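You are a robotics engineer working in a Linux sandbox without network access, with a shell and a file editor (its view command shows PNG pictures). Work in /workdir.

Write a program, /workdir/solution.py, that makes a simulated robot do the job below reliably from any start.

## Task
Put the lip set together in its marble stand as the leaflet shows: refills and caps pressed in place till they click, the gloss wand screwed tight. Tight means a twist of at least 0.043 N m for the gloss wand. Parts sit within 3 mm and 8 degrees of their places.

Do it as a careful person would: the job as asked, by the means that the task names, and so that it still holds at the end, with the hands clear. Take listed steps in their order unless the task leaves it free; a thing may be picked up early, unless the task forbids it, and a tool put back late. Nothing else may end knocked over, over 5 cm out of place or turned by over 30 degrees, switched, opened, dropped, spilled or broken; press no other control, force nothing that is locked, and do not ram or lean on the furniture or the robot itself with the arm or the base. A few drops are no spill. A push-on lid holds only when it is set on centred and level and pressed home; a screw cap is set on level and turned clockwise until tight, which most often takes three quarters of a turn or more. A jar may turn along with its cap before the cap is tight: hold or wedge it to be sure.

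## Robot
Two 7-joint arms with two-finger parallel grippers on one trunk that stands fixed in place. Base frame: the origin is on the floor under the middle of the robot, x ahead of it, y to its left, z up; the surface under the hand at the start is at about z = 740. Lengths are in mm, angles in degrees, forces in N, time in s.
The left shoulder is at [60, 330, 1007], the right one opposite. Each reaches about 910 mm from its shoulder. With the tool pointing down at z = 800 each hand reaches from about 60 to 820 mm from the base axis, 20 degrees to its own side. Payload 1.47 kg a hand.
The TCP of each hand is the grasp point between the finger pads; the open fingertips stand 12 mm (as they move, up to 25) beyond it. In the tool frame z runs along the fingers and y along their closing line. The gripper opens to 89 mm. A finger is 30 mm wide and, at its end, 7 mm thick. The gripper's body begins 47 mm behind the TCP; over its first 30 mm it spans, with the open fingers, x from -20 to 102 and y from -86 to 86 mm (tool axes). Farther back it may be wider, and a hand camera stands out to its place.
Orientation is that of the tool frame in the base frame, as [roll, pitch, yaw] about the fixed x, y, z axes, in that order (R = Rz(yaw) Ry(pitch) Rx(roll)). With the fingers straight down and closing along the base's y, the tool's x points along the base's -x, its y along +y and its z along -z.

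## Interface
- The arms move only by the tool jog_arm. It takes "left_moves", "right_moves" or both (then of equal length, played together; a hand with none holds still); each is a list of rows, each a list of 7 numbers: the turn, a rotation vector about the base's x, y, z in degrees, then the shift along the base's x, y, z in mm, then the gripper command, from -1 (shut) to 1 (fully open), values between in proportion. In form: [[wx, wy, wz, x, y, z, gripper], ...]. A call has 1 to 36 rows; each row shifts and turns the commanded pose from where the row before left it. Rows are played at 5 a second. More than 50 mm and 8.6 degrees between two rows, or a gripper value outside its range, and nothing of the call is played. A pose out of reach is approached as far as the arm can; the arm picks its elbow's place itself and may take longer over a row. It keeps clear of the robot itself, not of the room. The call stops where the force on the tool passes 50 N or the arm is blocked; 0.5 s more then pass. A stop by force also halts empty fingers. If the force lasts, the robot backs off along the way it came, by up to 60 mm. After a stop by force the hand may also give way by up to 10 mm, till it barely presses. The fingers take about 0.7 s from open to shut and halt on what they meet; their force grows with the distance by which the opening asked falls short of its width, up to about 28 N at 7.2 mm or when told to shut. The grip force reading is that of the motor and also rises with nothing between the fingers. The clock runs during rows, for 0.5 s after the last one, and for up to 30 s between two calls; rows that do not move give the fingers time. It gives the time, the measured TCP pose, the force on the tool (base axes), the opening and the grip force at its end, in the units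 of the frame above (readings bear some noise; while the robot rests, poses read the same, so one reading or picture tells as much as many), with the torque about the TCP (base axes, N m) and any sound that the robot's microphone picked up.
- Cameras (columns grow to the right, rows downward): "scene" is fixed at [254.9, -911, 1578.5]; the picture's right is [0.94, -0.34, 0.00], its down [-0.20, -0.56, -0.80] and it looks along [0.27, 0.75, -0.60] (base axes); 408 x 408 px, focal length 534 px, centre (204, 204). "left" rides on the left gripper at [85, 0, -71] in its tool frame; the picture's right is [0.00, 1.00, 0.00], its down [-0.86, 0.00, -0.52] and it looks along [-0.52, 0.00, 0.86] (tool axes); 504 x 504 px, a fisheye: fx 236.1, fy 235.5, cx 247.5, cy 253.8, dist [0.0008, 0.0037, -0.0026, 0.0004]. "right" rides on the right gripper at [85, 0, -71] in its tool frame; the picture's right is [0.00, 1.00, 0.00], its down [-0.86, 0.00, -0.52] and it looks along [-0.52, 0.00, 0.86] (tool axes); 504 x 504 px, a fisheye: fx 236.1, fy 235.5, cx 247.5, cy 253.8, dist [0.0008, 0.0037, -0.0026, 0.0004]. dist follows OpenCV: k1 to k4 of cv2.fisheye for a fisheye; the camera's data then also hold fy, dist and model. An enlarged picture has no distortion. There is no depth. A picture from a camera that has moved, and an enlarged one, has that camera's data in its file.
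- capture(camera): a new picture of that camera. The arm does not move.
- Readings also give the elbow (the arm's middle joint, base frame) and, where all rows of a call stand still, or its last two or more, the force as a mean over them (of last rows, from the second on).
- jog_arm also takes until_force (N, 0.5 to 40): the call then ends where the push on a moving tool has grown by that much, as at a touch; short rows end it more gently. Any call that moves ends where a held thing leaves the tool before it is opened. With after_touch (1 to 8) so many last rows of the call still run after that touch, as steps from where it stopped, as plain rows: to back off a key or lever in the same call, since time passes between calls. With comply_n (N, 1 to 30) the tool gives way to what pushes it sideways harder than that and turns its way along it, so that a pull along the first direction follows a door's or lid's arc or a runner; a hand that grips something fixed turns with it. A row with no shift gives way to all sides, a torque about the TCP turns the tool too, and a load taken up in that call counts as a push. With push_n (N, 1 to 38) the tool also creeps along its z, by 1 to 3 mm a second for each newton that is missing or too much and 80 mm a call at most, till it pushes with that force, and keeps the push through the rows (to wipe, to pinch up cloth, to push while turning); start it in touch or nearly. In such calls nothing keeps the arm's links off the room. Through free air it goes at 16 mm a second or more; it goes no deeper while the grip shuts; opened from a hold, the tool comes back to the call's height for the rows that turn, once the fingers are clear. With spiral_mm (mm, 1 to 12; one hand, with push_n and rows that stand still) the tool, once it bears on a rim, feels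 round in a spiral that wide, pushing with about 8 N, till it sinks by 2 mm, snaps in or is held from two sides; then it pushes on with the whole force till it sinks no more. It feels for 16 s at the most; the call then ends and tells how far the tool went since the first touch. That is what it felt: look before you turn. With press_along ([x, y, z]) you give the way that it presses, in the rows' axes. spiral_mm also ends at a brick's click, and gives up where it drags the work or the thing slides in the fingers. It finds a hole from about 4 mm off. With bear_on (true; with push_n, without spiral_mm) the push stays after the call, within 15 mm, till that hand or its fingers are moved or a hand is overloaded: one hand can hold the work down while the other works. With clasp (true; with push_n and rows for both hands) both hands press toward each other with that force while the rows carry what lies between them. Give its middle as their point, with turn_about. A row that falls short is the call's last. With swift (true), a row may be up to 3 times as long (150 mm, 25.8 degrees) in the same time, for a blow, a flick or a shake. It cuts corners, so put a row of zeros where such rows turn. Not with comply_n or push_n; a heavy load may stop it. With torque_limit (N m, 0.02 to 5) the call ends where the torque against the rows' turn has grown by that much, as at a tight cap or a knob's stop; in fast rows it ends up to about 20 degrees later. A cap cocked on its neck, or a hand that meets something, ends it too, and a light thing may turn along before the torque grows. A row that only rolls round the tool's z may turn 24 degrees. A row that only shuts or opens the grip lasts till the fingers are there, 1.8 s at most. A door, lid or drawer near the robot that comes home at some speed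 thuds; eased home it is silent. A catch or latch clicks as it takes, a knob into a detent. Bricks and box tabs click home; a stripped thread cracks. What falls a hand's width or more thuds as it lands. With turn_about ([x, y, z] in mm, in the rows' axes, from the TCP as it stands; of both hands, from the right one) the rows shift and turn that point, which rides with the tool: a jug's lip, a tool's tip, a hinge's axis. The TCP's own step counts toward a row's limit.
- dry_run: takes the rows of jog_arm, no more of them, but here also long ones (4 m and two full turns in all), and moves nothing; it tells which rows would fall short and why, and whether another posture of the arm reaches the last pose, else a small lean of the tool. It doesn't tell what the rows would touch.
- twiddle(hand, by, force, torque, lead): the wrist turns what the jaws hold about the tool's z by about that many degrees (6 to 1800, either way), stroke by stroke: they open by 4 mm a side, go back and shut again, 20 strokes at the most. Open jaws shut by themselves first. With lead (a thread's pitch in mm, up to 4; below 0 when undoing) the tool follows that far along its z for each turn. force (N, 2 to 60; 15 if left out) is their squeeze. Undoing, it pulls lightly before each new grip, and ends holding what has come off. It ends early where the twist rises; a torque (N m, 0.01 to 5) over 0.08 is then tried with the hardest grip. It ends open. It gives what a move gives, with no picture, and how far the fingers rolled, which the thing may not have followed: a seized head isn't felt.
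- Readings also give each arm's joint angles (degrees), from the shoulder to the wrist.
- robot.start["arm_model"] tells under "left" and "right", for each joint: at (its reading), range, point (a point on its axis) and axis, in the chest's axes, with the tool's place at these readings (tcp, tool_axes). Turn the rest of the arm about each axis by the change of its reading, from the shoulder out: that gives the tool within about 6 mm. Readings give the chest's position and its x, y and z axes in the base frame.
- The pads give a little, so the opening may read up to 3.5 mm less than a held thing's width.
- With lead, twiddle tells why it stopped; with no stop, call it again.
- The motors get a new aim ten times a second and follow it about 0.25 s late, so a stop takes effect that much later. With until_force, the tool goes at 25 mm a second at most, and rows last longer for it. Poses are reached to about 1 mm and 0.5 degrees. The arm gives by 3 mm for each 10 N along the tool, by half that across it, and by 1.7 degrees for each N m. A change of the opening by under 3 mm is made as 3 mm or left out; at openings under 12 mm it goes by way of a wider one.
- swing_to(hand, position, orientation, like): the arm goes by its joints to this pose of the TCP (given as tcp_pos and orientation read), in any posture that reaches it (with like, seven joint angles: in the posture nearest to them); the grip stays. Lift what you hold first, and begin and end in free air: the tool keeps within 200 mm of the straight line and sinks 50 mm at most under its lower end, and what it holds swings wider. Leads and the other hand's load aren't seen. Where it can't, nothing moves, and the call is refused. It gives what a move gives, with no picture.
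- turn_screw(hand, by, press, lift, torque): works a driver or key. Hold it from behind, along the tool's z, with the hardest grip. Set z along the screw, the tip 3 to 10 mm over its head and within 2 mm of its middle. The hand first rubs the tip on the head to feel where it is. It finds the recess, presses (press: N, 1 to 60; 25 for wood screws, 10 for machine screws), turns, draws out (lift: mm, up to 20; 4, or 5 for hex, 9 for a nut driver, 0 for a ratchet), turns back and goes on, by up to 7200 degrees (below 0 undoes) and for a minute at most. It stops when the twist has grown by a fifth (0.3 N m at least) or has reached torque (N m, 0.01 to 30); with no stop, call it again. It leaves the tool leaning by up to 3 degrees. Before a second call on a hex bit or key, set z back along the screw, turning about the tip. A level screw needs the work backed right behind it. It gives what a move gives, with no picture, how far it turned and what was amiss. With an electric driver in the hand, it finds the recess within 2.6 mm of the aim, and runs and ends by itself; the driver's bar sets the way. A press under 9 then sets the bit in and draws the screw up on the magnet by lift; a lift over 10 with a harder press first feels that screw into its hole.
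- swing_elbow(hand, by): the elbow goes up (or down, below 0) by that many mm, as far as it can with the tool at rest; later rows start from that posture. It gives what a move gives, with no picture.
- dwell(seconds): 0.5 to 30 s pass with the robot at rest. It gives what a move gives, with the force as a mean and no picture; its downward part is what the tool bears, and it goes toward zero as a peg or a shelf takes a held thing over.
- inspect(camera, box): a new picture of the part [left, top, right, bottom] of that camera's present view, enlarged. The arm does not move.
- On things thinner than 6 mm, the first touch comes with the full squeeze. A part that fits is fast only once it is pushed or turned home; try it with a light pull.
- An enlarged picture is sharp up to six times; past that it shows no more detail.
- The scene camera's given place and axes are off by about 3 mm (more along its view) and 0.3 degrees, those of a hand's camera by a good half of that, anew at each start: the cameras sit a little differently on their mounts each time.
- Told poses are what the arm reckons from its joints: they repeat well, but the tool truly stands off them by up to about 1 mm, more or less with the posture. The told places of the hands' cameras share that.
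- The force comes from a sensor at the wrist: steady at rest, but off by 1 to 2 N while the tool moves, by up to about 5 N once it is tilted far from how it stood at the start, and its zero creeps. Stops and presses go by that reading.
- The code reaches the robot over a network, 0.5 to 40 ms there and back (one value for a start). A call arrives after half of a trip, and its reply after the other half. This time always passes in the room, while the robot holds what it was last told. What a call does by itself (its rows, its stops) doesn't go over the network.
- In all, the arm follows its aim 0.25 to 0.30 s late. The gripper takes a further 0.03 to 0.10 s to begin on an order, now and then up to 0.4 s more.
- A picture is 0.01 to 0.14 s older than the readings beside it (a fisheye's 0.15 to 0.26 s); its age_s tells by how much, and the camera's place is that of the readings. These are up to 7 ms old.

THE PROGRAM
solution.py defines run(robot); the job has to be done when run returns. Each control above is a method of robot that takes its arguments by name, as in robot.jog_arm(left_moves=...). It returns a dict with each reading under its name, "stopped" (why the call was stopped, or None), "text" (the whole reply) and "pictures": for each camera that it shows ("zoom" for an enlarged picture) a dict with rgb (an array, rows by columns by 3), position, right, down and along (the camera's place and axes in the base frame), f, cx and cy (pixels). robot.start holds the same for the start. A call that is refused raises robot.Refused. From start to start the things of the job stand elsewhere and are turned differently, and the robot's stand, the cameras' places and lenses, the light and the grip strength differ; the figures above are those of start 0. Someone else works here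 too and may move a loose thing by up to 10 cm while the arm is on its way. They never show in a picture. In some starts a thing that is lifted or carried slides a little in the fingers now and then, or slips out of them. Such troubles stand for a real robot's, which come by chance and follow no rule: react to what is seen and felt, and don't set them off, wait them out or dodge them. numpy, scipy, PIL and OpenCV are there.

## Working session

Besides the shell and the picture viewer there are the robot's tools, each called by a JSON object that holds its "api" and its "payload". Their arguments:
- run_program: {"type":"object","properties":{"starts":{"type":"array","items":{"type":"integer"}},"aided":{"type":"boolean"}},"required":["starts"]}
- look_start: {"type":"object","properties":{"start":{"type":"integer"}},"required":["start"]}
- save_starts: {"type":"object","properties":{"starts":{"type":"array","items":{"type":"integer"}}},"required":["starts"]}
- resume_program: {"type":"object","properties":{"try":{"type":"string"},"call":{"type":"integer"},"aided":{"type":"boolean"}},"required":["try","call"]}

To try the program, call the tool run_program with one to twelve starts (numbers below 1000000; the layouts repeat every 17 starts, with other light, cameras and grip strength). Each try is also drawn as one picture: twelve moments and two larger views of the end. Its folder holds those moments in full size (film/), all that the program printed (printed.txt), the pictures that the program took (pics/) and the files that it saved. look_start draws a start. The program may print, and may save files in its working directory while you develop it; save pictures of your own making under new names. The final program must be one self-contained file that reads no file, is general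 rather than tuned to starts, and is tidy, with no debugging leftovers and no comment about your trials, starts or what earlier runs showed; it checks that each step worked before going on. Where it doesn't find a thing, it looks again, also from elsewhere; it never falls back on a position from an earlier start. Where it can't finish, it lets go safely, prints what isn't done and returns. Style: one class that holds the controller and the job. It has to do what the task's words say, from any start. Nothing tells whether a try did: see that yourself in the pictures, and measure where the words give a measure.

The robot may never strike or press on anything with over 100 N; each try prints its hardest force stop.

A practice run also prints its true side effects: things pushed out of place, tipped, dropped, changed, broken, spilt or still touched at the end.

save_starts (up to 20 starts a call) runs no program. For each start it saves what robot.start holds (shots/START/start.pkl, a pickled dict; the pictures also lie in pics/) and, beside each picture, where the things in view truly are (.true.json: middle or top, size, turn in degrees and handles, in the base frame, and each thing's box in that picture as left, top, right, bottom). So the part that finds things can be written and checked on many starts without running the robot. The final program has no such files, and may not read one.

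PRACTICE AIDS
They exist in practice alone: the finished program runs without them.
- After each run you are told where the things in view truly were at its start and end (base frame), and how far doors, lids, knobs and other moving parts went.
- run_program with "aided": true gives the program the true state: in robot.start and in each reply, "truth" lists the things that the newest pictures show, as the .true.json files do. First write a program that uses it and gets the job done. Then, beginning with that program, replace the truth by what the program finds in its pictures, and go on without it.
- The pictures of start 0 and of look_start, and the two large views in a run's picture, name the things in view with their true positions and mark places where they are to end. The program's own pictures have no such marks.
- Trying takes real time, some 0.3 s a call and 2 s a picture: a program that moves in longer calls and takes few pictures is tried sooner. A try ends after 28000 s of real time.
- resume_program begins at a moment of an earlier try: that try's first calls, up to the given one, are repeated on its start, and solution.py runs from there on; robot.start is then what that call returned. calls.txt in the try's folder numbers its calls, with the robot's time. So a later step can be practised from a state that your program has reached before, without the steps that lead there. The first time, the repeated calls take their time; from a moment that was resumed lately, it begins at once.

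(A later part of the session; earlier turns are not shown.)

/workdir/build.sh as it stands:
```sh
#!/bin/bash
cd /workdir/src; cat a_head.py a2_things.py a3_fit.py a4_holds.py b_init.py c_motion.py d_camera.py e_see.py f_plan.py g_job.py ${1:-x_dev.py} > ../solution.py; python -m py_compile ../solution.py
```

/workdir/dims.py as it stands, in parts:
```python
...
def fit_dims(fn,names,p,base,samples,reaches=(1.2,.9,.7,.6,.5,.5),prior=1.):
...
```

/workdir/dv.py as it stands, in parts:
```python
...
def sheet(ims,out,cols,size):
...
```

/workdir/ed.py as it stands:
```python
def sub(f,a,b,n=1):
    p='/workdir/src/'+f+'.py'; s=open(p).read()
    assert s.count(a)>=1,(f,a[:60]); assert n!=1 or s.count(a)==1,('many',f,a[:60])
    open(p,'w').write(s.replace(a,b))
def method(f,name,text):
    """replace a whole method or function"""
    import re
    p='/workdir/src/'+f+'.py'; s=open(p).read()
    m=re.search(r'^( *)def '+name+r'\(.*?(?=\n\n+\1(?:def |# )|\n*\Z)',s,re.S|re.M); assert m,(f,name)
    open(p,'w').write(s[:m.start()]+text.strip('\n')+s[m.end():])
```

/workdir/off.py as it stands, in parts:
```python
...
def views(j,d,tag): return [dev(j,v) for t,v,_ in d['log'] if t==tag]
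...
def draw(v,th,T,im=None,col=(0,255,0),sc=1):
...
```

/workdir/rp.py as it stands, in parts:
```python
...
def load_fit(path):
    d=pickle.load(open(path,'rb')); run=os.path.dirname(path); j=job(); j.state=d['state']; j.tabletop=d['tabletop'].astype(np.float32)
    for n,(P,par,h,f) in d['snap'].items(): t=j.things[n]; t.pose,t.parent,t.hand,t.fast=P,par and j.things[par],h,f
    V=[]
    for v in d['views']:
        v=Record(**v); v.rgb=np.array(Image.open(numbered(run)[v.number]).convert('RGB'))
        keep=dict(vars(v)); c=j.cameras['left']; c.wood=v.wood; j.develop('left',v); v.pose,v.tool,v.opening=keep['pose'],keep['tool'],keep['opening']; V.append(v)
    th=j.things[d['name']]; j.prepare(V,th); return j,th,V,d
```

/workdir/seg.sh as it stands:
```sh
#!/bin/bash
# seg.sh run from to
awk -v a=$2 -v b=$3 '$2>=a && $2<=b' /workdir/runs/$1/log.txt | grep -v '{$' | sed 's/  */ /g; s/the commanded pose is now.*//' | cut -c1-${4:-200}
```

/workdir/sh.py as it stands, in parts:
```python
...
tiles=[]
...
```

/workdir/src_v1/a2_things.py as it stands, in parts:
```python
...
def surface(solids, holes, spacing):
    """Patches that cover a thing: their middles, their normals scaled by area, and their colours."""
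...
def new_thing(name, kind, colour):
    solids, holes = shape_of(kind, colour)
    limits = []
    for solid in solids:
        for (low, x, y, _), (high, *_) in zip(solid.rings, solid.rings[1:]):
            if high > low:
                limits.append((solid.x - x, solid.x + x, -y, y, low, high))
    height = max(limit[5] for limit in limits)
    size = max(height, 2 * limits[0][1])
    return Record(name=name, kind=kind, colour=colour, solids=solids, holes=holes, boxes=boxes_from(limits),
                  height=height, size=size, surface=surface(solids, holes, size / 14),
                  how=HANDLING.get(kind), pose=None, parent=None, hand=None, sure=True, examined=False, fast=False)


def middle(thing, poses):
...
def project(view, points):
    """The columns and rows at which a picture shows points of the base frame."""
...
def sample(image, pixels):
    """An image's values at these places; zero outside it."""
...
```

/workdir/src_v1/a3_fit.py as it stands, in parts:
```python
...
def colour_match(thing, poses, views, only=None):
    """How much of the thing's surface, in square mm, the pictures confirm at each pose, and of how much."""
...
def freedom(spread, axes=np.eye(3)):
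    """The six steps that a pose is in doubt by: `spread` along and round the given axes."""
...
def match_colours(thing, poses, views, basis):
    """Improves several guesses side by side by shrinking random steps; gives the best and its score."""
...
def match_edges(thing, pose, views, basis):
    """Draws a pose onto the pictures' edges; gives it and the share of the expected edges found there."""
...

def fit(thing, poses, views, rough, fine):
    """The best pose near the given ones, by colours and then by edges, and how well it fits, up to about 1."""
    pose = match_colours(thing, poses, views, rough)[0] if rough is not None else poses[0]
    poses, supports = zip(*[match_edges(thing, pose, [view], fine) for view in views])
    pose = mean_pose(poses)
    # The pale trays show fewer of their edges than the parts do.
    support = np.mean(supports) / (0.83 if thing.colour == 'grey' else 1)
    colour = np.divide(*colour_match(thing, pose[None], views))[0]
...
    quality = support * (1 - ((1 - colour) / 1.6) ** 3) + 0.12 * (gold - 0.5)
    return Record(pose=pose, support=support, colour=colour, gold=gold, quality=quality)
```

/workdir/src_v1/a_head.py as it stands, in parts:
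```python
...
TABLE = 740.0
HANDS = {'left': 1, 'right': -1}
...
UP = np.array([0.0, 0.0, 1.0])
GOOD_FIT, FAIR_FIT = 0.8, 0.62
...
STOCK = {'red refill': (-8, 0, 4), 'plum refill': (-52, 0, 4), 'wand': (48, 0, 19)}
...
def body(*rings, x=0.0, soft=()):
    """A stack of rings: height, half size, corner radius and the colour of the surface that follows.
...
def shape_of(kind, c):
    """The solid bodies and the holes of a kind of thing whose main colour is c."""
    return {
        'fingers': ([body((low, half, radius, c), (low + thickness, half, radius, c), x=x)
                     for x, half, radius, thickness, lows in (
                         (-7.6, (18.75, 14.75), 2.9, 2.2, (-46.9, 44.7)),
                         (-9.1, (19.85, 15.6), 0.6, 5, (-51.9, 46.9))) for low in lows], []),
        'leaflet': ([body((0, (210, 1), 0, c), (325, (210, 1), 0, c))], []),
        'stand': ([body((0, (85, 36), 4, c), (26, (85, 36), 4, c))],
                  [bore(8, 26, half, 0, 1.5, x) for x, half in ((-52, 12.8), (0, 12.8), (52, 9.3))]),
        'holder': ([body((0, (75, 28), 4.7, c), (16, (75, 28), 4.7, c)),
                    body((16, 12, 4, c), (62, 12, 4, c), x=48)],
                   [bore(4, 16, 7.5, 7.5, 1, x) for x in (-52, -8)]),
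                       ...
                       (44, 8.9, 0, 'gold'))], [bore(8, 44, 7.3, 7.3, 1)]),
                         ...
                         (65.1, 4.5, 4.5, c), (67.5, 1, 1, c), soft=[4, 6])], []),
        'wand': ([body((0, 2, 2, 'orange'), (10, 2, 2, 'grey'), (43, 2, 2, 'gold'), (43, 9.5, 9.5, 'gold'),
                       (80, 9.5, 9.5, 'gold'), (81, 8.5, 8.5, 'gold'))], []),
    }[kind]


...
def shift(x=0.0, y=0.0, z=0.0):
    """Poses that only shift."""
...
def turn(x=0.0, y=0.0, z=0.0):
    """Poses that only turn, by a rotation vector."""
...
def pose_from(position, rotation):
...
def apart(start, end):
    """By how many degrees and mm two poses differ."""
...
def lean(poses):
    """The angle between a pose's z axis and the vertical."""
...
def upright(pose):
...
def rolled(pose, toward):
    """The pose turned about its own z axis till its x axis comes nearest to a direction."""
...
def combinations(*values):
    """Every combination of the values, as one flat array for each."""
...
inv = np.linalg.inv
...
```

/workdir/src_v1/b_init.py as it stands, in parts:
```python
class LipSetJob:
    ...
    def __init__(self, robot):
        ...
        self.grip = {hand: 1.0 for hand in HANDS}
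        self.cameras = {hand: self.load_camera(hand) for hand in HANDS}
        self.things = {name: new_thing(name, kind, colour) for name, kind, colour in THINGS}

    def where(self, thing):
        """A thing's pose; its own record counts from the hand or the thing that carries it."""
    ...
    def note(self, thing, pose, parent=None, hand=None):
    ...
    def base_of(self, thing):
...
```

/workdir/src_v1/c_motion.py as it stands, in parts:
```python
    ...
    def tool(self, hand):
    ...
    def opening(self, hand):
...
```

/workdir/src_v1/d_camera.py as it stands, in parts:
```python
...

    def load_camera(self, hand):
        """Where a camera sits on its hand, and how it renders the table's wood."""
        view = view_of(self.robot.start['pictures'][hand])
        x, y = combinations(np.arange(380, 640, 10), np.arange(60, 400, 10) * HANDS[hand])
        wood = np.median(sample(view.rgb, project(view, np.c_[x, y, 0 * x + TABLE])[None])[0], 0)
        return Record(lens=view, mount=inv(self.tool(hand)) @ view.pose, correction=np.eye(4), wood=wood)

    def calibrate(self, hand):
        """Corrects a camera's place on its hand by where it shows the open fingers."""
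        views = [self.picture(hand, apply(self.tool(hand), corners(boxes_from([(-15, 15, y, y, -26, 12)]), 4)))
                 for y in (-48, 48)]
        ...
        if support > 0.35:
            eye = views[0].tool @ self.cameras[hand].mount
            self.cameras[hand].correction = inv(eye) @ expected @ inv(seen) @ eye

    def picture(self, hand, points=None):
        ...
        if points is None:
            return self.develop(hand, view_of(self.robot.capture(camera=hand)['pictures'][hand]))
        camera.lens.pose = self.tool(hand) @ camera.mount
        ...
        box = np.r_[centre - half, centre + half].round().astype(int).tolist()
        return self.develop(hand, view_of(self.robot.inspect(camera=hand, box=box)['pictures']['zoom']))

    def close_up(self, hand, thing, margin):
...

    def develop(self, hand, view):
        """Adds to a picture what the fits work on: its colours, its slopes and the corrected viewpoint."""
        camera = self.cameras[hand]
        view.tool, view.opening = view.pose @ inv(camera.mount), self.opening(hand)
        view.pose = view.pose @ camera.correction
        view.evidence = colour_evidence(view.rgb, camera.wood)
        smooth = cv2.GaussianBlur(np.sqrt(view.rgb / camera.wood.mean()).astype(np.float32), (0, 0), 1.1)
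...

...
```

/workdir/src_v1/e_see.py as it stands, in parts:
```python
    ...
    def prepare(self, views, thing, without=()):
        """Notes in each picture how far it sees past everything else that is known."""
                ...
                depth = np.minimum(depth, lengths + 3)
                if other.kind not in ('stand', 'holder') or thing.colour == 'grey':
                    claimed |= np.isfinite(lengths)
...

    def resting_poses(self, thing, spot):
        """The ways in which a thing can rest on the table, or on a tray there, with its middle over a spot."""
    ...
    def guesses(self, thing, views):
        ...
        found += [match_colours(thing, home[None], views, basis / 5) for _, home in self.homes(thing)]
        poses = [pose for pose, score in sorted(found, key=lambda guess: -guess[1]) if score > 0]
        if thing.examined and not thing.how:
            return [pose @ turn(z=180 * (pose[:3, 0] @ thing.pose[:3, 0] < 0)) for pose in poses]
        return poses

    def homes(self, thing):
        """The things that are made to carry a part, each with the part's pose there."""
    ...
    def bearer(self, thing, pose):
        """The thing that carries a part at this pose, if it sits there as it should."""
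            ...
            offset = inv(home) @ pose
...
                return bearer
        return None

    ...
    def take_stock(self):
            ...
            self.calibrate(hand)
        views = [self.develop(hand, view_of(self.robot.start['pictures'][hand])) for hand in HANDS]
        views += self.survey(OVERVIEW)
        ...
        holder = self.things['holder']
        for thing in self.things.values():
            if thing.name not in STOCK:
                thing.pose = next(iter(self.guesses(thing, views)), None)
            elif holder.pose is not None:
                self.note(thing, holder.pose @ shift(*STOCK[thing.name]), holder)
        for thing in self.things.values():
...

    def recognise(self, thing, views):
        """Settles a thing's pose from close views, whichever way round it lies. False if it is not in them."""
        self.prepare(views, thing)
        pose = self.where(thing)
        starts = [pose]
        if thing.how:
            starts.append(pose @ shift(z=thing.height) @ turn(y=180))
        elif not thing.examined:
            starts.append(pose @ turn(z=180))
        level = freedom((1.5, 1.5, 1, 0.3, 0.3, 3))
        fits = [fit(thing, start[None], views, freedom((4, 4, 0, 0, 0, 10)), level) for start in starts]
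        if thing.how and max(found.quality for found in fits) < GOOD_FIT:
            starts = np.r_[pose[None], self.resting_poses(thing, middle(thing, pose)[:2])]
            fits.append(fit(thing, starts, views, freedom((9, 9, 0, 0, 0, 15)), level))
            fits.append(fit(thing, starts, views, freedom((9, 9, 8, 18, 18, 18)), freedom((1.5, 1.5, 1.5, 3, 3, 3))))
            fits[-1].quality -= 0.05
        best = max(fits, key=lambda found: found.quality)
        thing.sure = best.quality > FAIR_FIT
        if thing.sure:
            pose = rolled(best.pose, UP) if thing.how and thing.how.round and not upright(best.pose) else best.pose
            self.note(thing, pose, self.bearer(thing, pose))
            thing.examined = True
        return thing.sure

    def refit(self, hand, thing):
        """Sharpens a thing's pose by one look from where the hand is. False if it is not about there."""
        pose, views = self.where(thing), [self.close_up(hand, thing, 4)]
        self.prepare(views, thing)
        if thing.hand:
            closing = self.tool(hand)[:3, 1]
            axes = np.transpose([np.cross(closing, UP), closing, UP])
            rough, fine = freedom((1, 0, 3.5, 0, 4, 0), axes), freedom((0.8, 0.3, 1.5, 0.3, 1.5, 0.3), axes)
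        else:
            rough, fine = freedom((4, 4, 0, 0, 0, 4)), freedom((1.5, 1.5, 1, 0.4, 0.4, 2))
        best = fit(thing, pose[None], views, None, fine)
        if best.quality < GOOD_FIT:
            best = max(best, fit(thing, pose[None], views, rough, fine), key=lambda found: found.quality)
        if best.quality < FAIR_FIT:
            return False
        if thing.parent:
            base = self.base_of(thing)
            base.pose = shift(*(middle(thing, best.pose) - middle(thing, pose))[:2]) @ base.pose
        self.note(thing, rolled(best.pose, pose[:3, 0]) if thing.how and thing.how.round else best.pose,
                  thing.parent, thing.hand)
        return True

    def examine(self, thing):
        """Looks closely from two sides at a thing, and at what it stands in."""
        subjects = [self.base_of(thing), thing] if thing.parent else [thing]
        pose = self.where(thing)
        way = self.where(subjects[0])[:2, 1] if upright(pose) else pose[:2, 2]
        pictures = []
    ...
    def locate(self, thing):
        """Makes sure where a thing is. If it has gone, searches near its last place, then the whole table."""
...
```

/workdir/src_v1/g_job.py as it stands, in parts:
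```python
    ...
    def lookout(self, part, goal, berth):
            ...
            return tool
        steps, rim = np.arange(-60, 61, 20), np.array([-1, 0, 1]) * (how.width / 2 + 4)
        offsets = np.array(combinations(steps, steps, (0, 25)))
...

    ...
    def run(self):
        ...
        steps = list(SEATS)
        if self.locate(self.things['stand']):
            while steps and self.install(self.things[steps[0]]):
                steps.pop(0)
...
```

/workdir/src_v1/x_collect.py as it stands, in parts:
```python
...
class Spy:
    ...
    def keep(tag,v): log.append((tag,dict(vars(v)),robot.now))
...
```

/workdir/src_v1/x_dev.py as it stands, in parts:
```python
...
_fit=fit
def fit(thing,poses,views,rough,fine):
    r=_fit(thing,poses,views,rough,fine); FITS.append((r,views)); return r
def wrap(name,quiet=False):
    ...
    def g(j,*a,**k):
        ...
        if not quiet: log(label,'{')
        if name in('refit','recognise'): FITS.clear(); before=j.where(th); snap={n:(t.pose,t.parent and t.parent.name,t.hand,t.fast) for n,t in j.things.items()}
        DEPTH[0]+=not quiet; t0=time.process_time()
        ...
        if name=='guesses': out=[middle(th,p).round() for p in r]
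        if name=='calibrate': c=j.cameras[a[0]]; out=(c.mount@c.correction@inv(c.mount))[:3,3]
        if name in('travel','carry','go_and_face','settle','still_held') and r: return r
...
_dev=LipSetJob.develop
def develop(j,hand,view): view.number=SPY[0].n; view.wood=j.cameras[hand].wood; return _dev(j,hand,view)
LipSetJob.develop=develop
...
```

```bash
cd /workdir; ./seg.sh 021_start1 140 165 170| head -5; echo; ./seg.sh 021_start2 222 245 170 | head -5; echo;  ./seg.sh 021_start4 28 50 170 | head -5; echo; ./seg.sh 021_start4 480 492 170; echo; ./seg.sh 021_start2 560 625 190;echo;  ./seg.sh 021_start5 330 342 190; python sh.py 021_start4:34,484,486 021_start2:230,595,597,606 021_start5:336 021_start1:149
```

```text
 221 143 recognise stand True [0.92/0.70/0.5] moved [-3.2 -2. -0. ] -> [435.5 -60.8 753.8] lean 0.1 in None err [ 1.5 -0.8 0.8] tilt 0
 221 143 recognise pink case True [0.96/0.71/0.5 0.68/-0.12/0.0] moved [ 0. 0.1 -0.1] -> [435.5 -60.7 770.7] lean 0.1 in stand err [ 1.5 -0.7 0.7] tilt 0
 221 143 } locate pink case True
 221 143 } install pink case True
 230 149 recognise tube False [0.52/0.39/0.5 0.40/0.15/0.5 0.51/0.40/0.5 0.56/0.32/0.5] moved [0. 0. 0.] -> [593.7 -6.3 772.5] lean 0.0 in None err [-1.3 -1.3 0.5] tilt 0

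 312 222 recognise stand True [0.95/0.94/0.5] moved [ 1. 0.7 -0.2] -> [ 736.1 -221.8 754.7] lean 0.1 in None err [0.1 0.2 1.7] tilt 0
 312 222 recognise pink case True [0.94/0.37/0.1 0.50/-0.31/0.0] moved [ 0.3 0.4 -0.1] -> [ 736.4 -221.4 771.6] lean 0.1 in stand err [ 0.4 -0.4 1.6] tilt 0
 312 222 } locate pink case True
 312 222 } install pink case True
 325 230 recognise tube False [0.57/0.67/0.5 0.67/0.28/0.5 0.59/0.67/0.5 0.59/0.70/0.5] moved [0. 0. 0.] -> [561.5 137.5 772.5] lean 0.0 in None err [-0.5 0.5 0.5] tilt 0

 46 28 recognise stand True [0.93/0.87/0.5 0.75/0.87/0.5] moved [4. 0.7 0.4] -> [384.7 66.4 753.4] lean 0.0 in None err [0.7 1.4 0.4] tilt 0
 46 28 } locate stand True
 58 34 recognise black case False [0.26/0.01/-0.5 0.22/0.06/-0.0 0.15/0.07/-0.0 0.13/0.08/-0.0] moved [0. 0. 0.] -> [330.6 42.5 778.5] lean 90.0 in None err [-154.4 -149.
 68 41 guesses black case [array([484., 191., 762.]), array([333., 42., 788.]), array([374., 63., 788.]), array([337., 43., 770.])]
 78 47 recognise black case True [0.94/0.72/0.6 0.38/-0.09/-0.8] moved [-0.2 0.3 -1.3] -> [484.3 190.9 760.7] lean 0.0 in None err [-0.7 -1.1 -1.3] tilt 0

 719 484 refit wand right True [0.77/0.66/0.7 0.69/0.75/0.8] moved [0.3 0.4 0.4] -> [427.4 86.3 884.2] lean 0.1 in right err [0.4 0.3 0.2] tilt 1
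 720 486 refit tube right False [0.92/-0.24/0.5 0.93/-0.22/0.5] moved [0. 0. 0.] -> [427.3 85.9 779.2] lean 0.3 in stand err [-1.7 -0.1 -0.8] tilt 0
 721 488 guesses stand [array([385., 67., 753.]), array([386., 66., 753.])]
 723 490 recognise stand True [1.00/0.94/0.5] moved [-3. -2.8 0.5] -> [382.1 63.8 753.5] lean 0.3 in None err [ 1.1 -0.2 0.5] tilt 0
 723 490 } follow_up stand right True
 723 490 lookout wand offset [ 0. 0. 83.3] tilt 1 cam up cpu 0.1

 856 560 refit pink cap right True [1.00/0.97/1.0] moved [-0.2 -0.4 0.1] -> [559.4 -82.5 765.9] lean 0.3 in None err [ 0.4 -1.5 1.9] tilt 0
 861 563 } take pink cap True
 861 563 lookout pink cap offset [ 20. -60. 60.8] tilt 15 cam up cpu 0.1
 865 567 > jog_arm [616.9, -145.6, 827.7] F [1.1, -0.2, 1.6] T [0.04, 0.24, 0.0] w 0.0 the held thing left the tool; 
 865 567 carry right False
 865 567 still_held pink cap False
 865 567 } deliver pink cap None
 877 576 recognise pink cap True [0.27/0.78/-0.1 0.27/0.74/-0.9 0.94/0.90/0.1 0.49/0.87/0.4] moved [-31.6 0.3 1.8] -> [ 590.3 -145.7 754.3] lean 90.0 in None err [0.3 0.3 2.3] tilt 90
 877 576 } locate pink cap True
 877 576 plan pink cap right cost 40 pick tilt 45 hold [-19.6 0. 40.6] lean 45 cpu 0.2
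 884 582 refit pink cap right True [0.99/1.00/0.0] moved [ 1.3 -0.3 0.7] -> [ 591.6 -146. 755. ] lean 90.1 in None err [ 1.6 -0. 3. ] tilt 90
 889 585 refit pink cap right True [1.00/1.00/0.0] moved [-0.1 0.2 -0.7] -> [ 591.5 -145.8 754.3] lean 90.0 in None err [1.5 0.2 2.3] tilt 90
 893 588 } take pink cap True
 893 588 lookout pink cap offset [-1.9 20.2 85.8] tilt 45 cam down cpu 0.1
 907 595 refit pink cap right True [0.16/0.71/0.0 0.70/0.85/0.0] moved [-0.1 -1.5 -6.3] -> [ 734.6 -202.4 887.8] lean 11.4 in right err [ 0.6 -2.4 -0.2] tilt 1
 908 597 refit pink case right True [0.96/0.89/0.5] moved [ 0.1 -2. -0.8] -> [ 736.7 -223.3 771.4] lean 0.2 in stand err [-0.3 -1.3 1.4] tilt 0
 913 599 > jog_arm [739.2, -243.3, 866.3] F [1.1, 0.2, 2.0] T [-0.15, 0.13, 0.17] w 24.8 the force on the tool changed by as much as was asked; the c 
 913 599 } insert pink cap False off goal (tool axes) [-34.6 -0.4 -21.1] base [ 0.1 1.1 40.5]
 913 599 } deliver pink cap None
 913 599 lookout pink cap offset [ 0. 0. 12.2] tilt 33 cam up cpu 0.0
 926 606 refit pink cap right True [0.81/0.95/0.0 0.80/0.95/0.0] moved [ 0.2 -0.9 -1. ] -> [ 590.2 -147.9 765.3] lean 91.0 in right err [0.2 1.1 2.3] tilt 79
 932 612 > jog_arm {'comply_n': 2} [591.6, -163.4, 781.1] F [1.4, 0.2, 1.1] T [-0.11, 0.2, 0.11] w 24.8 the force on the tool changed by as much as was asked; the c 
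 932 612 } insert pink cap False off goal (tool axes) [ 2.1 1.1 -4.2] base [ 1.1 -0.5 4.6]
 932 612 lookout pink cap offset [ 0. 0. 12.2] tilt 32 cam up cpu 0.0
 935 618 refit pink cap right True [0.82/0.95/0.0 0.85/0.95/0.0] moved [0.2 0.3 2.2] -> [ 590.2 -145.5 768.6] lean 93.5 in right err [0.2 2.5 4.6] tilt 80
 941 624 > jog_arm {'comply_n': 2} [591.2, -163.9, 776.7] F [1.4, -0.3, 0.9] T [-0.04, 0.21, 0.1] w 24.8 the force on the tool changed by as much as was asked; the c 
 941 624 } insert pink cap True off goal (tool axes) [-1.1 0.8 -2.1] base [ 0.8 -2. 1.2]
 941 624 } deliver pink cap 

 480 334 refit black cap right True [0.99/0.43/0.0] moved [-0.3 -0.1 0.2] -> [490.3 -31.3 863.7] lean 0.6 in right err [-0.7 0.7 0.7] tilt 1
 481 336 refit black case right False [0.91/-0.20/-0.1 0.89/-0.19/-0.1] moved [0. 0. 0.] -> [530.1 28.5 770.3] lean 0.2 in stand err [0.1 1.5 0.3] tilt 0
 482 338 guesses stand [array([367., 295., 753.]), array([370., 315., 753.]), array([376., 429., 753.])]
 484 340 recognise stand False [0.06/0.97/0.5] moved [0. 0. 0.] -> [366.7 294.9 753. ] lean 0.0 in None err [-202.3 233.9 0. ] tilt 0
 485 342 recognise stand False [0.08/0.97/0.5] moved [0. 0. 0.] -> [369.8 314.7 753. ] lean 0.0 in None err [-199.2 253.7 0. ] tilt 0
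 485 342 } follow_up stand right False
 485 342 } deliver black cap None
 485 342 lookout black cap offset [-0.1 -0.2 14.1] tilt 15 cam down cpu 0.0
```

View /workdir/pics/m1.png

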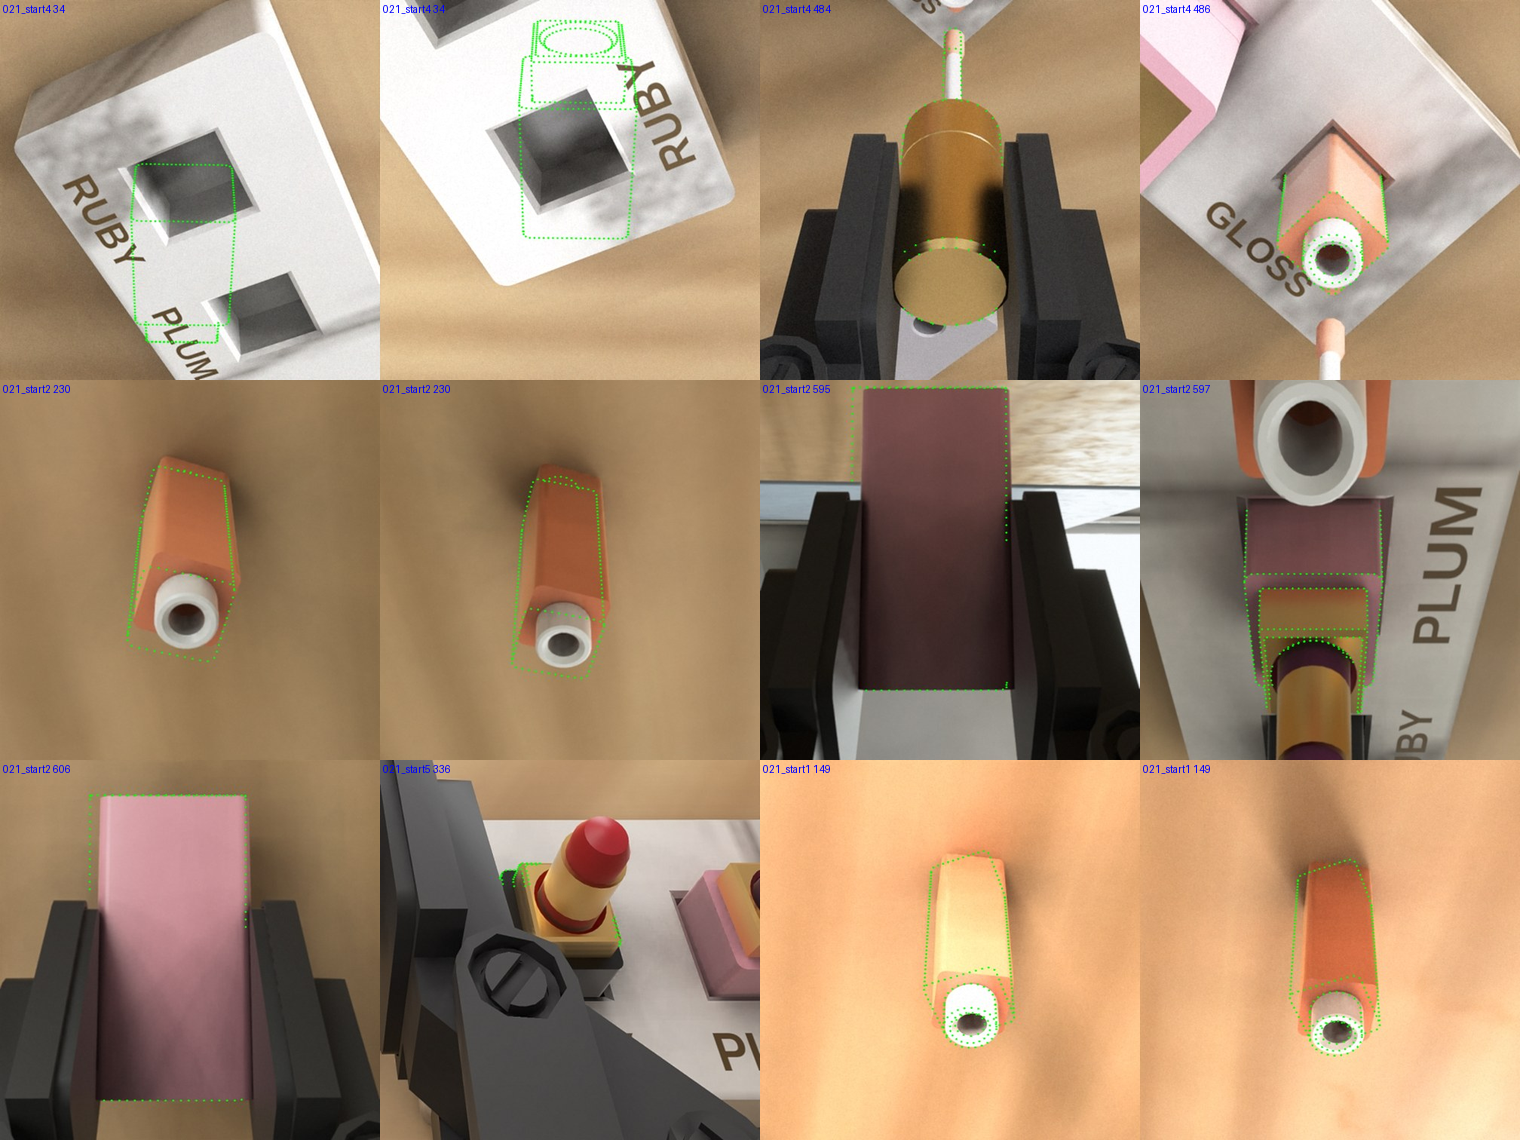

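```bash
cd /workdir; cat > t_dims4.py <<'EOF'
from dims import *
from rp import load_fit
L=[]
for f in sorted(glob.glob('runs/021_start[3457]/fit_*wand.pkl')):
    j,th,V,d=load_fit(f); n=int(f.split('fit_')[1][:4])
    if len(L)>26 or (th.hand and sum(bool(o.th.hand) for o in L)>5): continue
    P=j.where(th)
    for v in V[-1:]:
        del v.evidence
        T,q=match_edges(th,P,[v],freedom((1.5,1.5,1.5,.5,.5,.01)))
        print(n,round(q,2),end='; ')
        if q>.6: L.append(Record(views=[v],pose=T,axes=np.eye(3),spread=(1,1,1,.5,.5,.01),th=th,n=n))
c='x'
def wand(t,z1,s,z2,r,z3,z4,ch): return [body((0,1,1,c),(1.5,t,t,c),(z1,t,t,c),(z1,s,s,c),(z2,s,s,c),(z2,r,r,c),(z3,r,r,c),(z4,r,r,c),(81,r-ch,r-ch,c),soft=[1,3,4])],[]
p,th=fit_dims(wand,'t z1 s z2 r z3 z4 ch',(2,9,1.5,43,9.5,51,80,.8),L[0].th,L,reaches=(1.5,1.2,1,.8,.7,.6,.5,.5,.4))
ims=[]
for o in L[:12]:
    v=o.views[0]; ims.append(draw(v,th,o.pose,sc=2))
sheet(ims,'m1',4,400)
EOF
(ulimit -v 3500000; python t_dims4.py)
```

```text
455 0.99; 459 1.0; 462 1.0; 471 0.8; 493 0.99; 465 0.88; 470 0.93; 473 0.93; 484 0.74; 496 0.77; 508 0.81; 520 0.84; 532 0.84; 567 0.89; 571 0.96; 574 0.89; 609 0.95; 506 0.97; 510 0.94; 513 0.99; 546 0.99; 551 0.98; 554 0.96; 574 0.92; 460 0.96; 464 0.99; 467 0.97; support 0.92 t=2.50(0.07) z1=8.41(0.56) s=1.70(0.05) z2=43.18(0.12) r=9.50(0.02) z3=53.04(0.10) z4=79.94(0.05) ch=0.99(0.03)
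```

View /workdir/pics/m1.png

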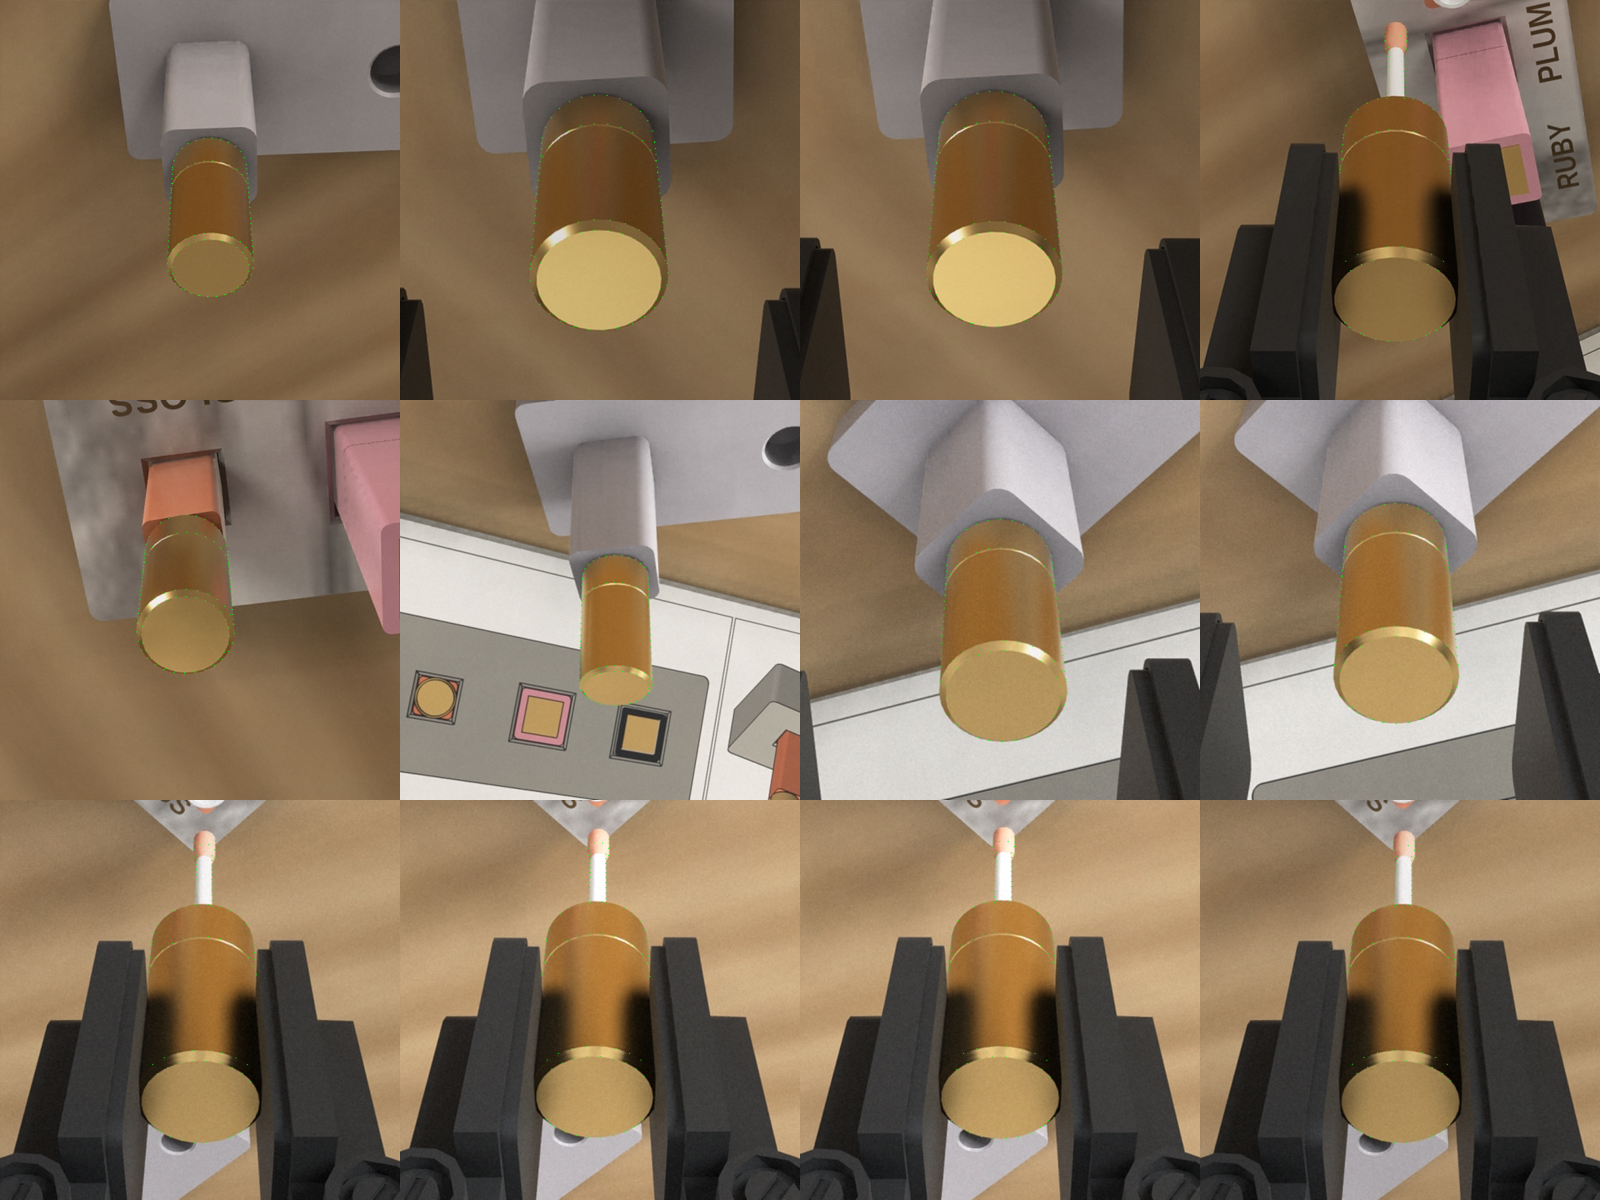

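```bash
cd /workdir; python - <<'EOF'
from ed import *
sub('a_head',"""[body((0, 2, 2, 'orange'), (10, 2, 2, 'grey'), (43, 2, 2, 'gold'), (43, 9.5, 9.5, 'gold'),
                       (80, 9.5, 9.5, 'gold'), (81, 8.5, 8.5, 'gold'))], []),""",
"""[body((0, 1.5, 1.5, 'orange'), (1.5, 2.5, 2.5, 'orange'), (10, 2.5, 2.5, 'orange'),
                       (10, 1.7, 1.7, 'grey'), (43, 1.7, 1.7, c), (43, 9.5, 9.5, c), (53, 9.5, 9.5, c),
                       (80, 9.5, 9.5, c), (81, 8.5, 8.5, c), soft=[1, 2, 3, 4])], []),""")
sub('a2_things',"""        for (low, x, y, _), (high, *_) in zip(solid.rings, solid.rings[1:]):
            if high > low:
                limits.append((solid.x - x, solid.x + x, -y, y, low, high))""","""        for (low, x, y, _), (high, *_) in zip(solid.rings, solid.rings[1:]):
            if high > low:
                limits.append((solid.x - x, solid.x + x, -y, y, low, high))""")
# cameras ride rigidly on the told tool pose
method('a2_things','view_of','''
def view_of(picture, pose):
    return Record(rgb=picture['rgb'], pose=pose, fisheye=picture.get('model') == 'fisheye',
                  focal=np.array([picture['f'], picture.get('fy', picture['f'])]),
                  centre=np.array([picture['cx'], picture['cy']]) - 0.5)
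''')
method('d_camera','load_camera','''
    def load_camera(self, hand):
        """Where a camera sits on its hand, and how it renders the table's wood."""
        picture = self.robot.start['pictures'][hand]
        axes = Rotation.from_matrix(np.transpose([picture['right'], picture['down'], picture['along']]))
        view = view_of(picture, pose_from(picture['position'], axes.as_matrix()))
        x, y = combinations(np.arange(380, 640, 10), np.arange(60, 400, 10) * HANDS[hand])
        wood = np.median(sample(view.rgb, project(view, np.c_[x, y, 0 * x + TABLE])[None])[0], 0)
        return Record(lens=view, mount=inv(self.tool(hand)) @ view.pose, wood=wood)
''')
sub('d_camera',"""            eye = views[0].tool @ self.cameras[hand].mount
            self.cameras[hand].correction = inv(eye) @ expected @ inv(seen) @ eye""","""            self.cameras[hand].mount = inv(views[0].tool) @ expected @ inv(seen) @ views[0].pose""")
sub('d_camera',"self.develop(hand, view_of(self.robot.capture(camera=hand)['pictures'][hand]))","self.develop(hand, self.robot.capture(camera=hand)['pictures'][hand])")
sub('d_camera',"self.develop(hand, view_of(self.robot.inspect(camera=hand, box=box)['pictures']['zoom']))","self.develop(hand, self.robot.inspect(camera=hand, box=box)['pictures']['zoom'])")
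sub('d_camera','''    def develop(self, hand, view):
        """Adds to a picture what the fits work on: its colours, its slopes and the corrected viewpoint."""
        camera = self.cameras[hand]
        view.tool, view.opening = view.pose @ inv(camera.mount), self.opening(hand)
        view.pose = view.pose @ camera.correction
''','''    def develop(self, hand, picture):
        """A picture with what the fits work on: its viewpoint, its colours and its slopes."""
        camera = self.cameras[hand]
        view = view_of(picture, self.tool(hand) @ camera.mount)
        view.tool, view.opening = self.tool(hand), self.opening(hand)
''')
sub('e_see',"self.develop(hand, view_of(self.robot.start['pictures'][hand]))","self.develop(hand, self.robot.start['pictures'][hand])")
sub('x_dev',"def develop(j,hand,view): view.number=SPY[0].n; view.wood=j.cameras[hand].wood; return _dev(j,hand,view)","def develop(j,hand,pic): view=_dev(j,hand,pic); view.number=SPY[0].n; view.wood=j.cameras[hand].wood; return view")
sub('x_dev',"out=(c.mount@c.correction@inv(c.mount))[:3,3]","out=c.mount[:3,3]")
sub('x_dev',"(t.pose,t.parent and t.parent.name,t.hand,t.fast)","(t.pose,t.parent and t.parent.name,t.hand,t.fast,t.sure,t.examined)")
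# quality
sub('a3_fit',"""    gold = np.divide(*colour_match(thing, pose[None], views, 'gold'))[0] if 'gold' in thing.surface[2] else 0.5
    quality = support * (1 - ((1 - colour) / 1.6) ** 3) + 0.12 * (gold - 0.5)""",
"""    gold = np.divide(*colour_match(thing, pose[None], views, 'gold'))[0] if thing.kind in ('case', 'cap') else 0.5
    quality = support * max(1 - ((1 - colour) / 1.6) ** 3, 0.8 * thing.examined) + 0.12 * (gold - 0.5)""")
sub('e_see',"if other.kind not in ('stand', 'holder') or thing.colour == 'grey':","if not (other.kind in ('stand', 'holder') and thing.how and (thing.examined or thing.parent)):")
sub('e_see',"""            fits.append(fit(thing, starts, views, freedom((9, 9, 8, 18, 18, 18)), freedom((1.5, 1.5, 1.5, 3, 3, 3))))
            fits[-1].quality -= 0.05
""","""            if upright(fits[-1].pose) and not thing.how.round:
                fits += [fit(thing, fits[-1].pose[None] @ turn(z=yaw), views, None, level) for yaw in range(15, 90, 15)]
            fits.append(fit(thing, starts, views, freedom((9, 9, 8, 18, 18, 18)), freedom((1.5, 1.5, 1.5, 3, 3, 3))))
            fits[-1].quality -= 0.12
""")
method('e_see','refit','''
    def refit(self, hand, thing):
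        """Sharpens a thing's pose by one look from where the hand is. False if it is not about there."""
        pose, views = self.where(thing), [self.close_up(hand, thing, 4)]
        self.prepare(views, thing)
        if thing.hand:
            closing = self.tool(hand)[:3, 1]
            fine = freedom((0.8, 0.3, 1.5, 0.3, 1.5, 0.3), np.transpose([np.cross(closing, UP), closing, UP]))
            trials = [(shift(z=-slide) @ pose, None) for slide in (0, 3, 6, -3, 9)]
        else:
            fine = freedom((1.5, 1.5, 1, 0.4, 0.4, 2))
            trials = [(pose, None), (pose, freedom((4, 4, 0, 0, 0, 4)))]
        fits = []
        for start, rough in trials:
            fits.append(fit(thing, start[None], views, rough, fine))
            if fits[-1].quality > GOOD_FIT:
                break
        best = max(fits, key=lambda found: found.quality)
        if best.quality < FAIR_FIT:
            return False
        if thing.parent:
            base = self.base_of(thing)
            base.pose = shift(*(middle(thing, best.pose) - middle(thing, pose))[:2]) @ base.pose
        pose = rolled(best.pose, pose[:3, 0]) if thing.how and thing.how.round else best.pose
        self.note(thing, pose, thing.parent, thing.hand)
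        return True
''')
sub('e_see',"""        return [pose @ turn(z=180 * (pose[:3, 0] @ thing.pose[:3, 0] < 0)) for pose in poses]
        return poses
""","""        return [pose @ turn(z=180 * (pose[:3, 0] @ thing.pose[:3, 0] < 0)) for pose in poses]
        return poses
""")
sub('e_see',"""        poses = [pose for pose, score in sorted(found, key=lambda guess: -guess[1]) if score > 0]
""","""        poses = []
        for pose, score in sorted(found, key=lambda guess: -guess[1]):
            if score > 0 and all(np.linalg.norm(middle(thing, pose) - middle(thing, other)) > 20 for other in poses):
                poses.append(pose)
""")
sub('e_see',"""            if np.hypot(*offset[:2, 3]) < 7 and -3 < offset[2, 3] < thing.how.loose + 3 and lean(offset) < 8:
""","""            leeway = 2 if thing.fast else 1
            if (np.hypot(*offset[:2, 3]) < 7 * leeway and lean(offset) < 8 * leeway
                    and -3 * leeway < offset[2, 3] < thing.how.loose + 3 * leeway):
""")
sub('g_job',"steps, rim = np.arange(-60, 61, 20),","steps, rim = np.arange(-100, 101, 20),")
sub('g_job',"""        if self.locate(self.things['stand']):
""","""        for thing in self.things.values():
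            if thing.kind != 'leaflet' and thing.name not in STOCK:
                self.locate(thing)
        if self.things['stand'].examined:
""")
import re
s=open('rp.py').read()
s=s.replace("for n,(P,par,h,f) in d['snap'].items(): t=j.things[n]; t.pose,t.parent,t.hand,t.fast=P,par and j.things[par],h,f","for n,(P,par,h,f,*r) in d['snap'].items(): t=j.things[n]; t.pose,t.parent,t.hand,t.fast=P,par and j.things[par],h,f; t.sure,t.examined=r or (True,True)")
s=s.replace("""j.develop('left',v); v.pose,v.tool,v.opening=keep['pose'],keep['tool'],keep['opening']; V.append(v)""","""v=j.develop('left',dict(rgb=v.rgb,f=1,cx=0,cy=0)); vars(v).update(keep); V.append(v)""")
open('rp.py','w').write(s)
EOF
./build.sh; python - <<'EOF'
from rp import *
for f in ['021_start1/fit_0149_tube','021_start2/fit_0230_tube','021_start1/fit_0257_red_refill','021_start1/fit_0268_red_refill']:
    j,th,V,d=load_fit('runs/'+f+'.pkl'); th.examined='refill' in f
    print(j.recognise(th,V),middle(th,j.where(th)),lean(j.where(th)),np.degrees(np.arctan2(*j.where(th)[1::-1,0]))%90,[(t['centre'],t['yaw']%90) for t in d['truth'] if th.kind in t['name'] and 'holder' not in t['name']])
EOF
```

```text
True [595.86  -5.63 772.42] 0.19988293122935277 2.8604548303951276 [([595.0, -5.0, 772.0], 3.0)]
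True [562.18 137.38 773.42] 0.05972781870348286 63.560160729200035 [([562.0, 137.0, 772.0], 63.0)]
True [ 465.07 -103.59  788.68] 0.1541040510106557 87.17973385379507 [([469.0, -99.0, 790.0], 62.0), ([700.0, -202.0, 778.0], 63.0)]
True [465.67 -98.97 791.94] 4.545346618676531 51.7940536386141 [([469.0, -99.0, 790.0], 62.0), ([700.0, -202.0, 778.0], 63.0)]
```

```bash
cd /workdir; python - <<'EOF'
from ed import *
sub('a3_fit',"""def fit(thing, poses, views, rough, fine):
""","""def fit(thing, views, poses, rough, fine, doubt=0.0):
""")
sub('a3_fit',"""    pose = match_colours(thing, poses, views, rough)[0] if rough is not None else poses[0]
""","""    pose = poses if rough is None else match_colours(thing, poses.reshape(-1, 4, 4), views, rough)[0]
""")
sub('a3_fit',"""+ 0.12 * (gold - 0.5)
    return Record(pose=pose, support=support, colour=colour, gold=gold, quality=quality)
""","""+ 0.12 * (gold - 0.5)
    return Record(pose=pose, support=support, colour=colour, gold=gold, quality=quality - doubt)


def best_fit(thing, views, trials, enough=GOOD_FIT):
    \"\"\"The pose from the first trial that fits well enough, else from the best; None if none fits.\"\"\"
    fits = []
    for trial in trials:
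        fits.append(fit(thing, views, *trial))
        if fits[-1].quality > enough:
            break
    best = max(fits, key=lambda found: found.quality)
    return best.pose if best.quality > FAIR_FIT else None
""")
method('e_see','recognise','''
    def recognise(self, thing, views):
        """Settles a thing's pose from close views, whichever way round it lies. False if it is not in them."""
        self.prepare(views, thing)
        pose = self.where(thing)
        near, level = freedom((4, 4, 0, 0, 0, 10)), freedom((1.5, 1.5, 1, 0.3, 0.3, 3))
        if thing.how is None:
            trials = [(pose @ turn(z=yaw), near, level) for yaw in ((0,) if thing.examined else (0, 180))]
            pose = best_fit(thing, views, trials, enough=np.inf)
        else:
            resting = np.r_[pose[None], self.resting_poses(thing, middle(thing, pose)[:2])]
            trials = [(home @ shift(z=height), None, level) for _, home in self.homes(thing)
                      for height in {0, thing.how.loose} if apart(home, pose)[1] < 15]
            trials += [(start, near, level) for start in (pose, pose @ shift(z=thing.height) @ turn(y=180))]
            if upright(pose) and not thing.how.round:
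                trials += [(pose @ turn(z=yaw), freedom((3, 3, 0, 0, 0, 0)), level) for yaw in range(0, 90, 15)]
            trials += [(resting, freedom((9, 9, 0, 0, 0, 15)), level),
                       (resting, freedom((9, 9, 8, 18, 18, 18)), freedom((1.5, 1.5, 1.5, 3, 3, 3)), 0.12)]
            pose = best_fit(thing, views, trials)
        thing.sure = pose is not None
        if thing.sure:
            pose = rolled(pose, UP) if thing.how and thing.how.round and not upright(pose) else pose
            self.note(thing, pose, self.bearer(thing, pose))
            thing.examined = True
        return thing.sure
''')
method('e_see','refit','''
    def refit(self, hand, thing):
        """Sharpens a thing's pose by one look from where the hand is. False if it is not about there."""
        before, views = self.where(thing), [self.close_up(hand, thing, 4)]
        self.prepare(views, thing)
        if thing.hand:
            closing = self.tool(hand)[:3, 1]
            fine = freedom((0.8, 0.3, 1.5, 0.3, 1.5, 0.3), np.transpose([np.cross(closing, UP), closing, UP]))
            trials = [(shift(z=-slide) @ before, None, fine) for slide in (0, 3, 6, -3, 9)]
        else:
            fine = freedom((1.5, 1.5, 1, 0.4, 0.4, 2))
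            trials = [(before, None, fine), (before, freedom((4, 4, 0, 0, 0, 4)), fine)]
        pose = best_fit(thing, views, trials)
        if pose is None:
            return False
        if thing.parent:
            base = self.base_of(thing)
            base.pose = shift(*(middle(thing, pose) - middle(thing, before))[:2]) @ base.pose
        pose = rolled(pose, before[:3, 0]) if thing.how and thing.how.round else pose
        self.note(thing, pose, thing.parent, thing.hand)
        return True
''')
sub('x_dev',"""def fit(thing,poses,views,rough,fine):
    r=_fit(thing,poses,views,rough,fine)""","""def fit(thing,views,*a):
    r=_fit(thing,views,*a)""")
EOF
./build.sh; cat > t_rec.py <<'EOF'
from rp import *
_f=fit
def fit2(*a):
    r=_f(*a); print('%.2f/%.2f/%.1f'%(r.support,r.colour,r.gold),end=' '); return r
best_fit.__globals__['fit']=fit2
for f in sys.argv[1:]:
    j,th,V,d=load_fit(glob.glob('runs/%s/fit_%04d_*%s.pkl'%(f.split(':')[0],int(f.split(':')[1]),(f.split(':')+[''])[2]))[0])
    if d['op']=='refit': j.close_up=lambda *a:V[0]; r=j.refit(th.hand or 'left',th)
    else: r=j.recognise(th,V)
    P=j.where(th); print(r,middle(th,P),'%.1f'%lean(P),th.parent and th.parent.name,[(t['centre'],t['tilt']) for t in d['truth'] if th.kind in t['name'] and 'holder' not in t['name']])
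EOF
python t_rec.py 021_start1:257:refill 021_start1:268 021_start1:149 021_start2:230
```

```text
0.95/0.72/0.5 True [467.42 -99.33 789.96] 0.1 black case [([469.0, -99.0, 790.0], 0), ([700.0, -202.0, 778.0], 0)]
0.96/0.80/0.5 True [467.68 -99.48 789.94] 0.1 black case [([469.0, -99.0, 790.0], 0), ([700.0, -202.0, 778.0], 0)]
0.52/0.39/0.5 0.40/0.15/0.5 0.58/0.28/0.5 0.51/0.41/0.5 0.41/0.22/0.5 0.36/0.23/0.5 0.90/0.36/0.5 True [595.88  -5.77 772.3 ] 0.2 None [([595.0, -5.0, 772.0], 0)]
0.57/0.67/0.5 0.67/0.28/0.5 0.57/0.58/0.5 0.59/0.67/0.5 0.57/0.52/0.5 0.51/0.53/0.5 0.92/0.60/0.5 True [562.14 137.3  773.02] 0.1 None [([562.0, 137.0, 772.0], 0)]
```

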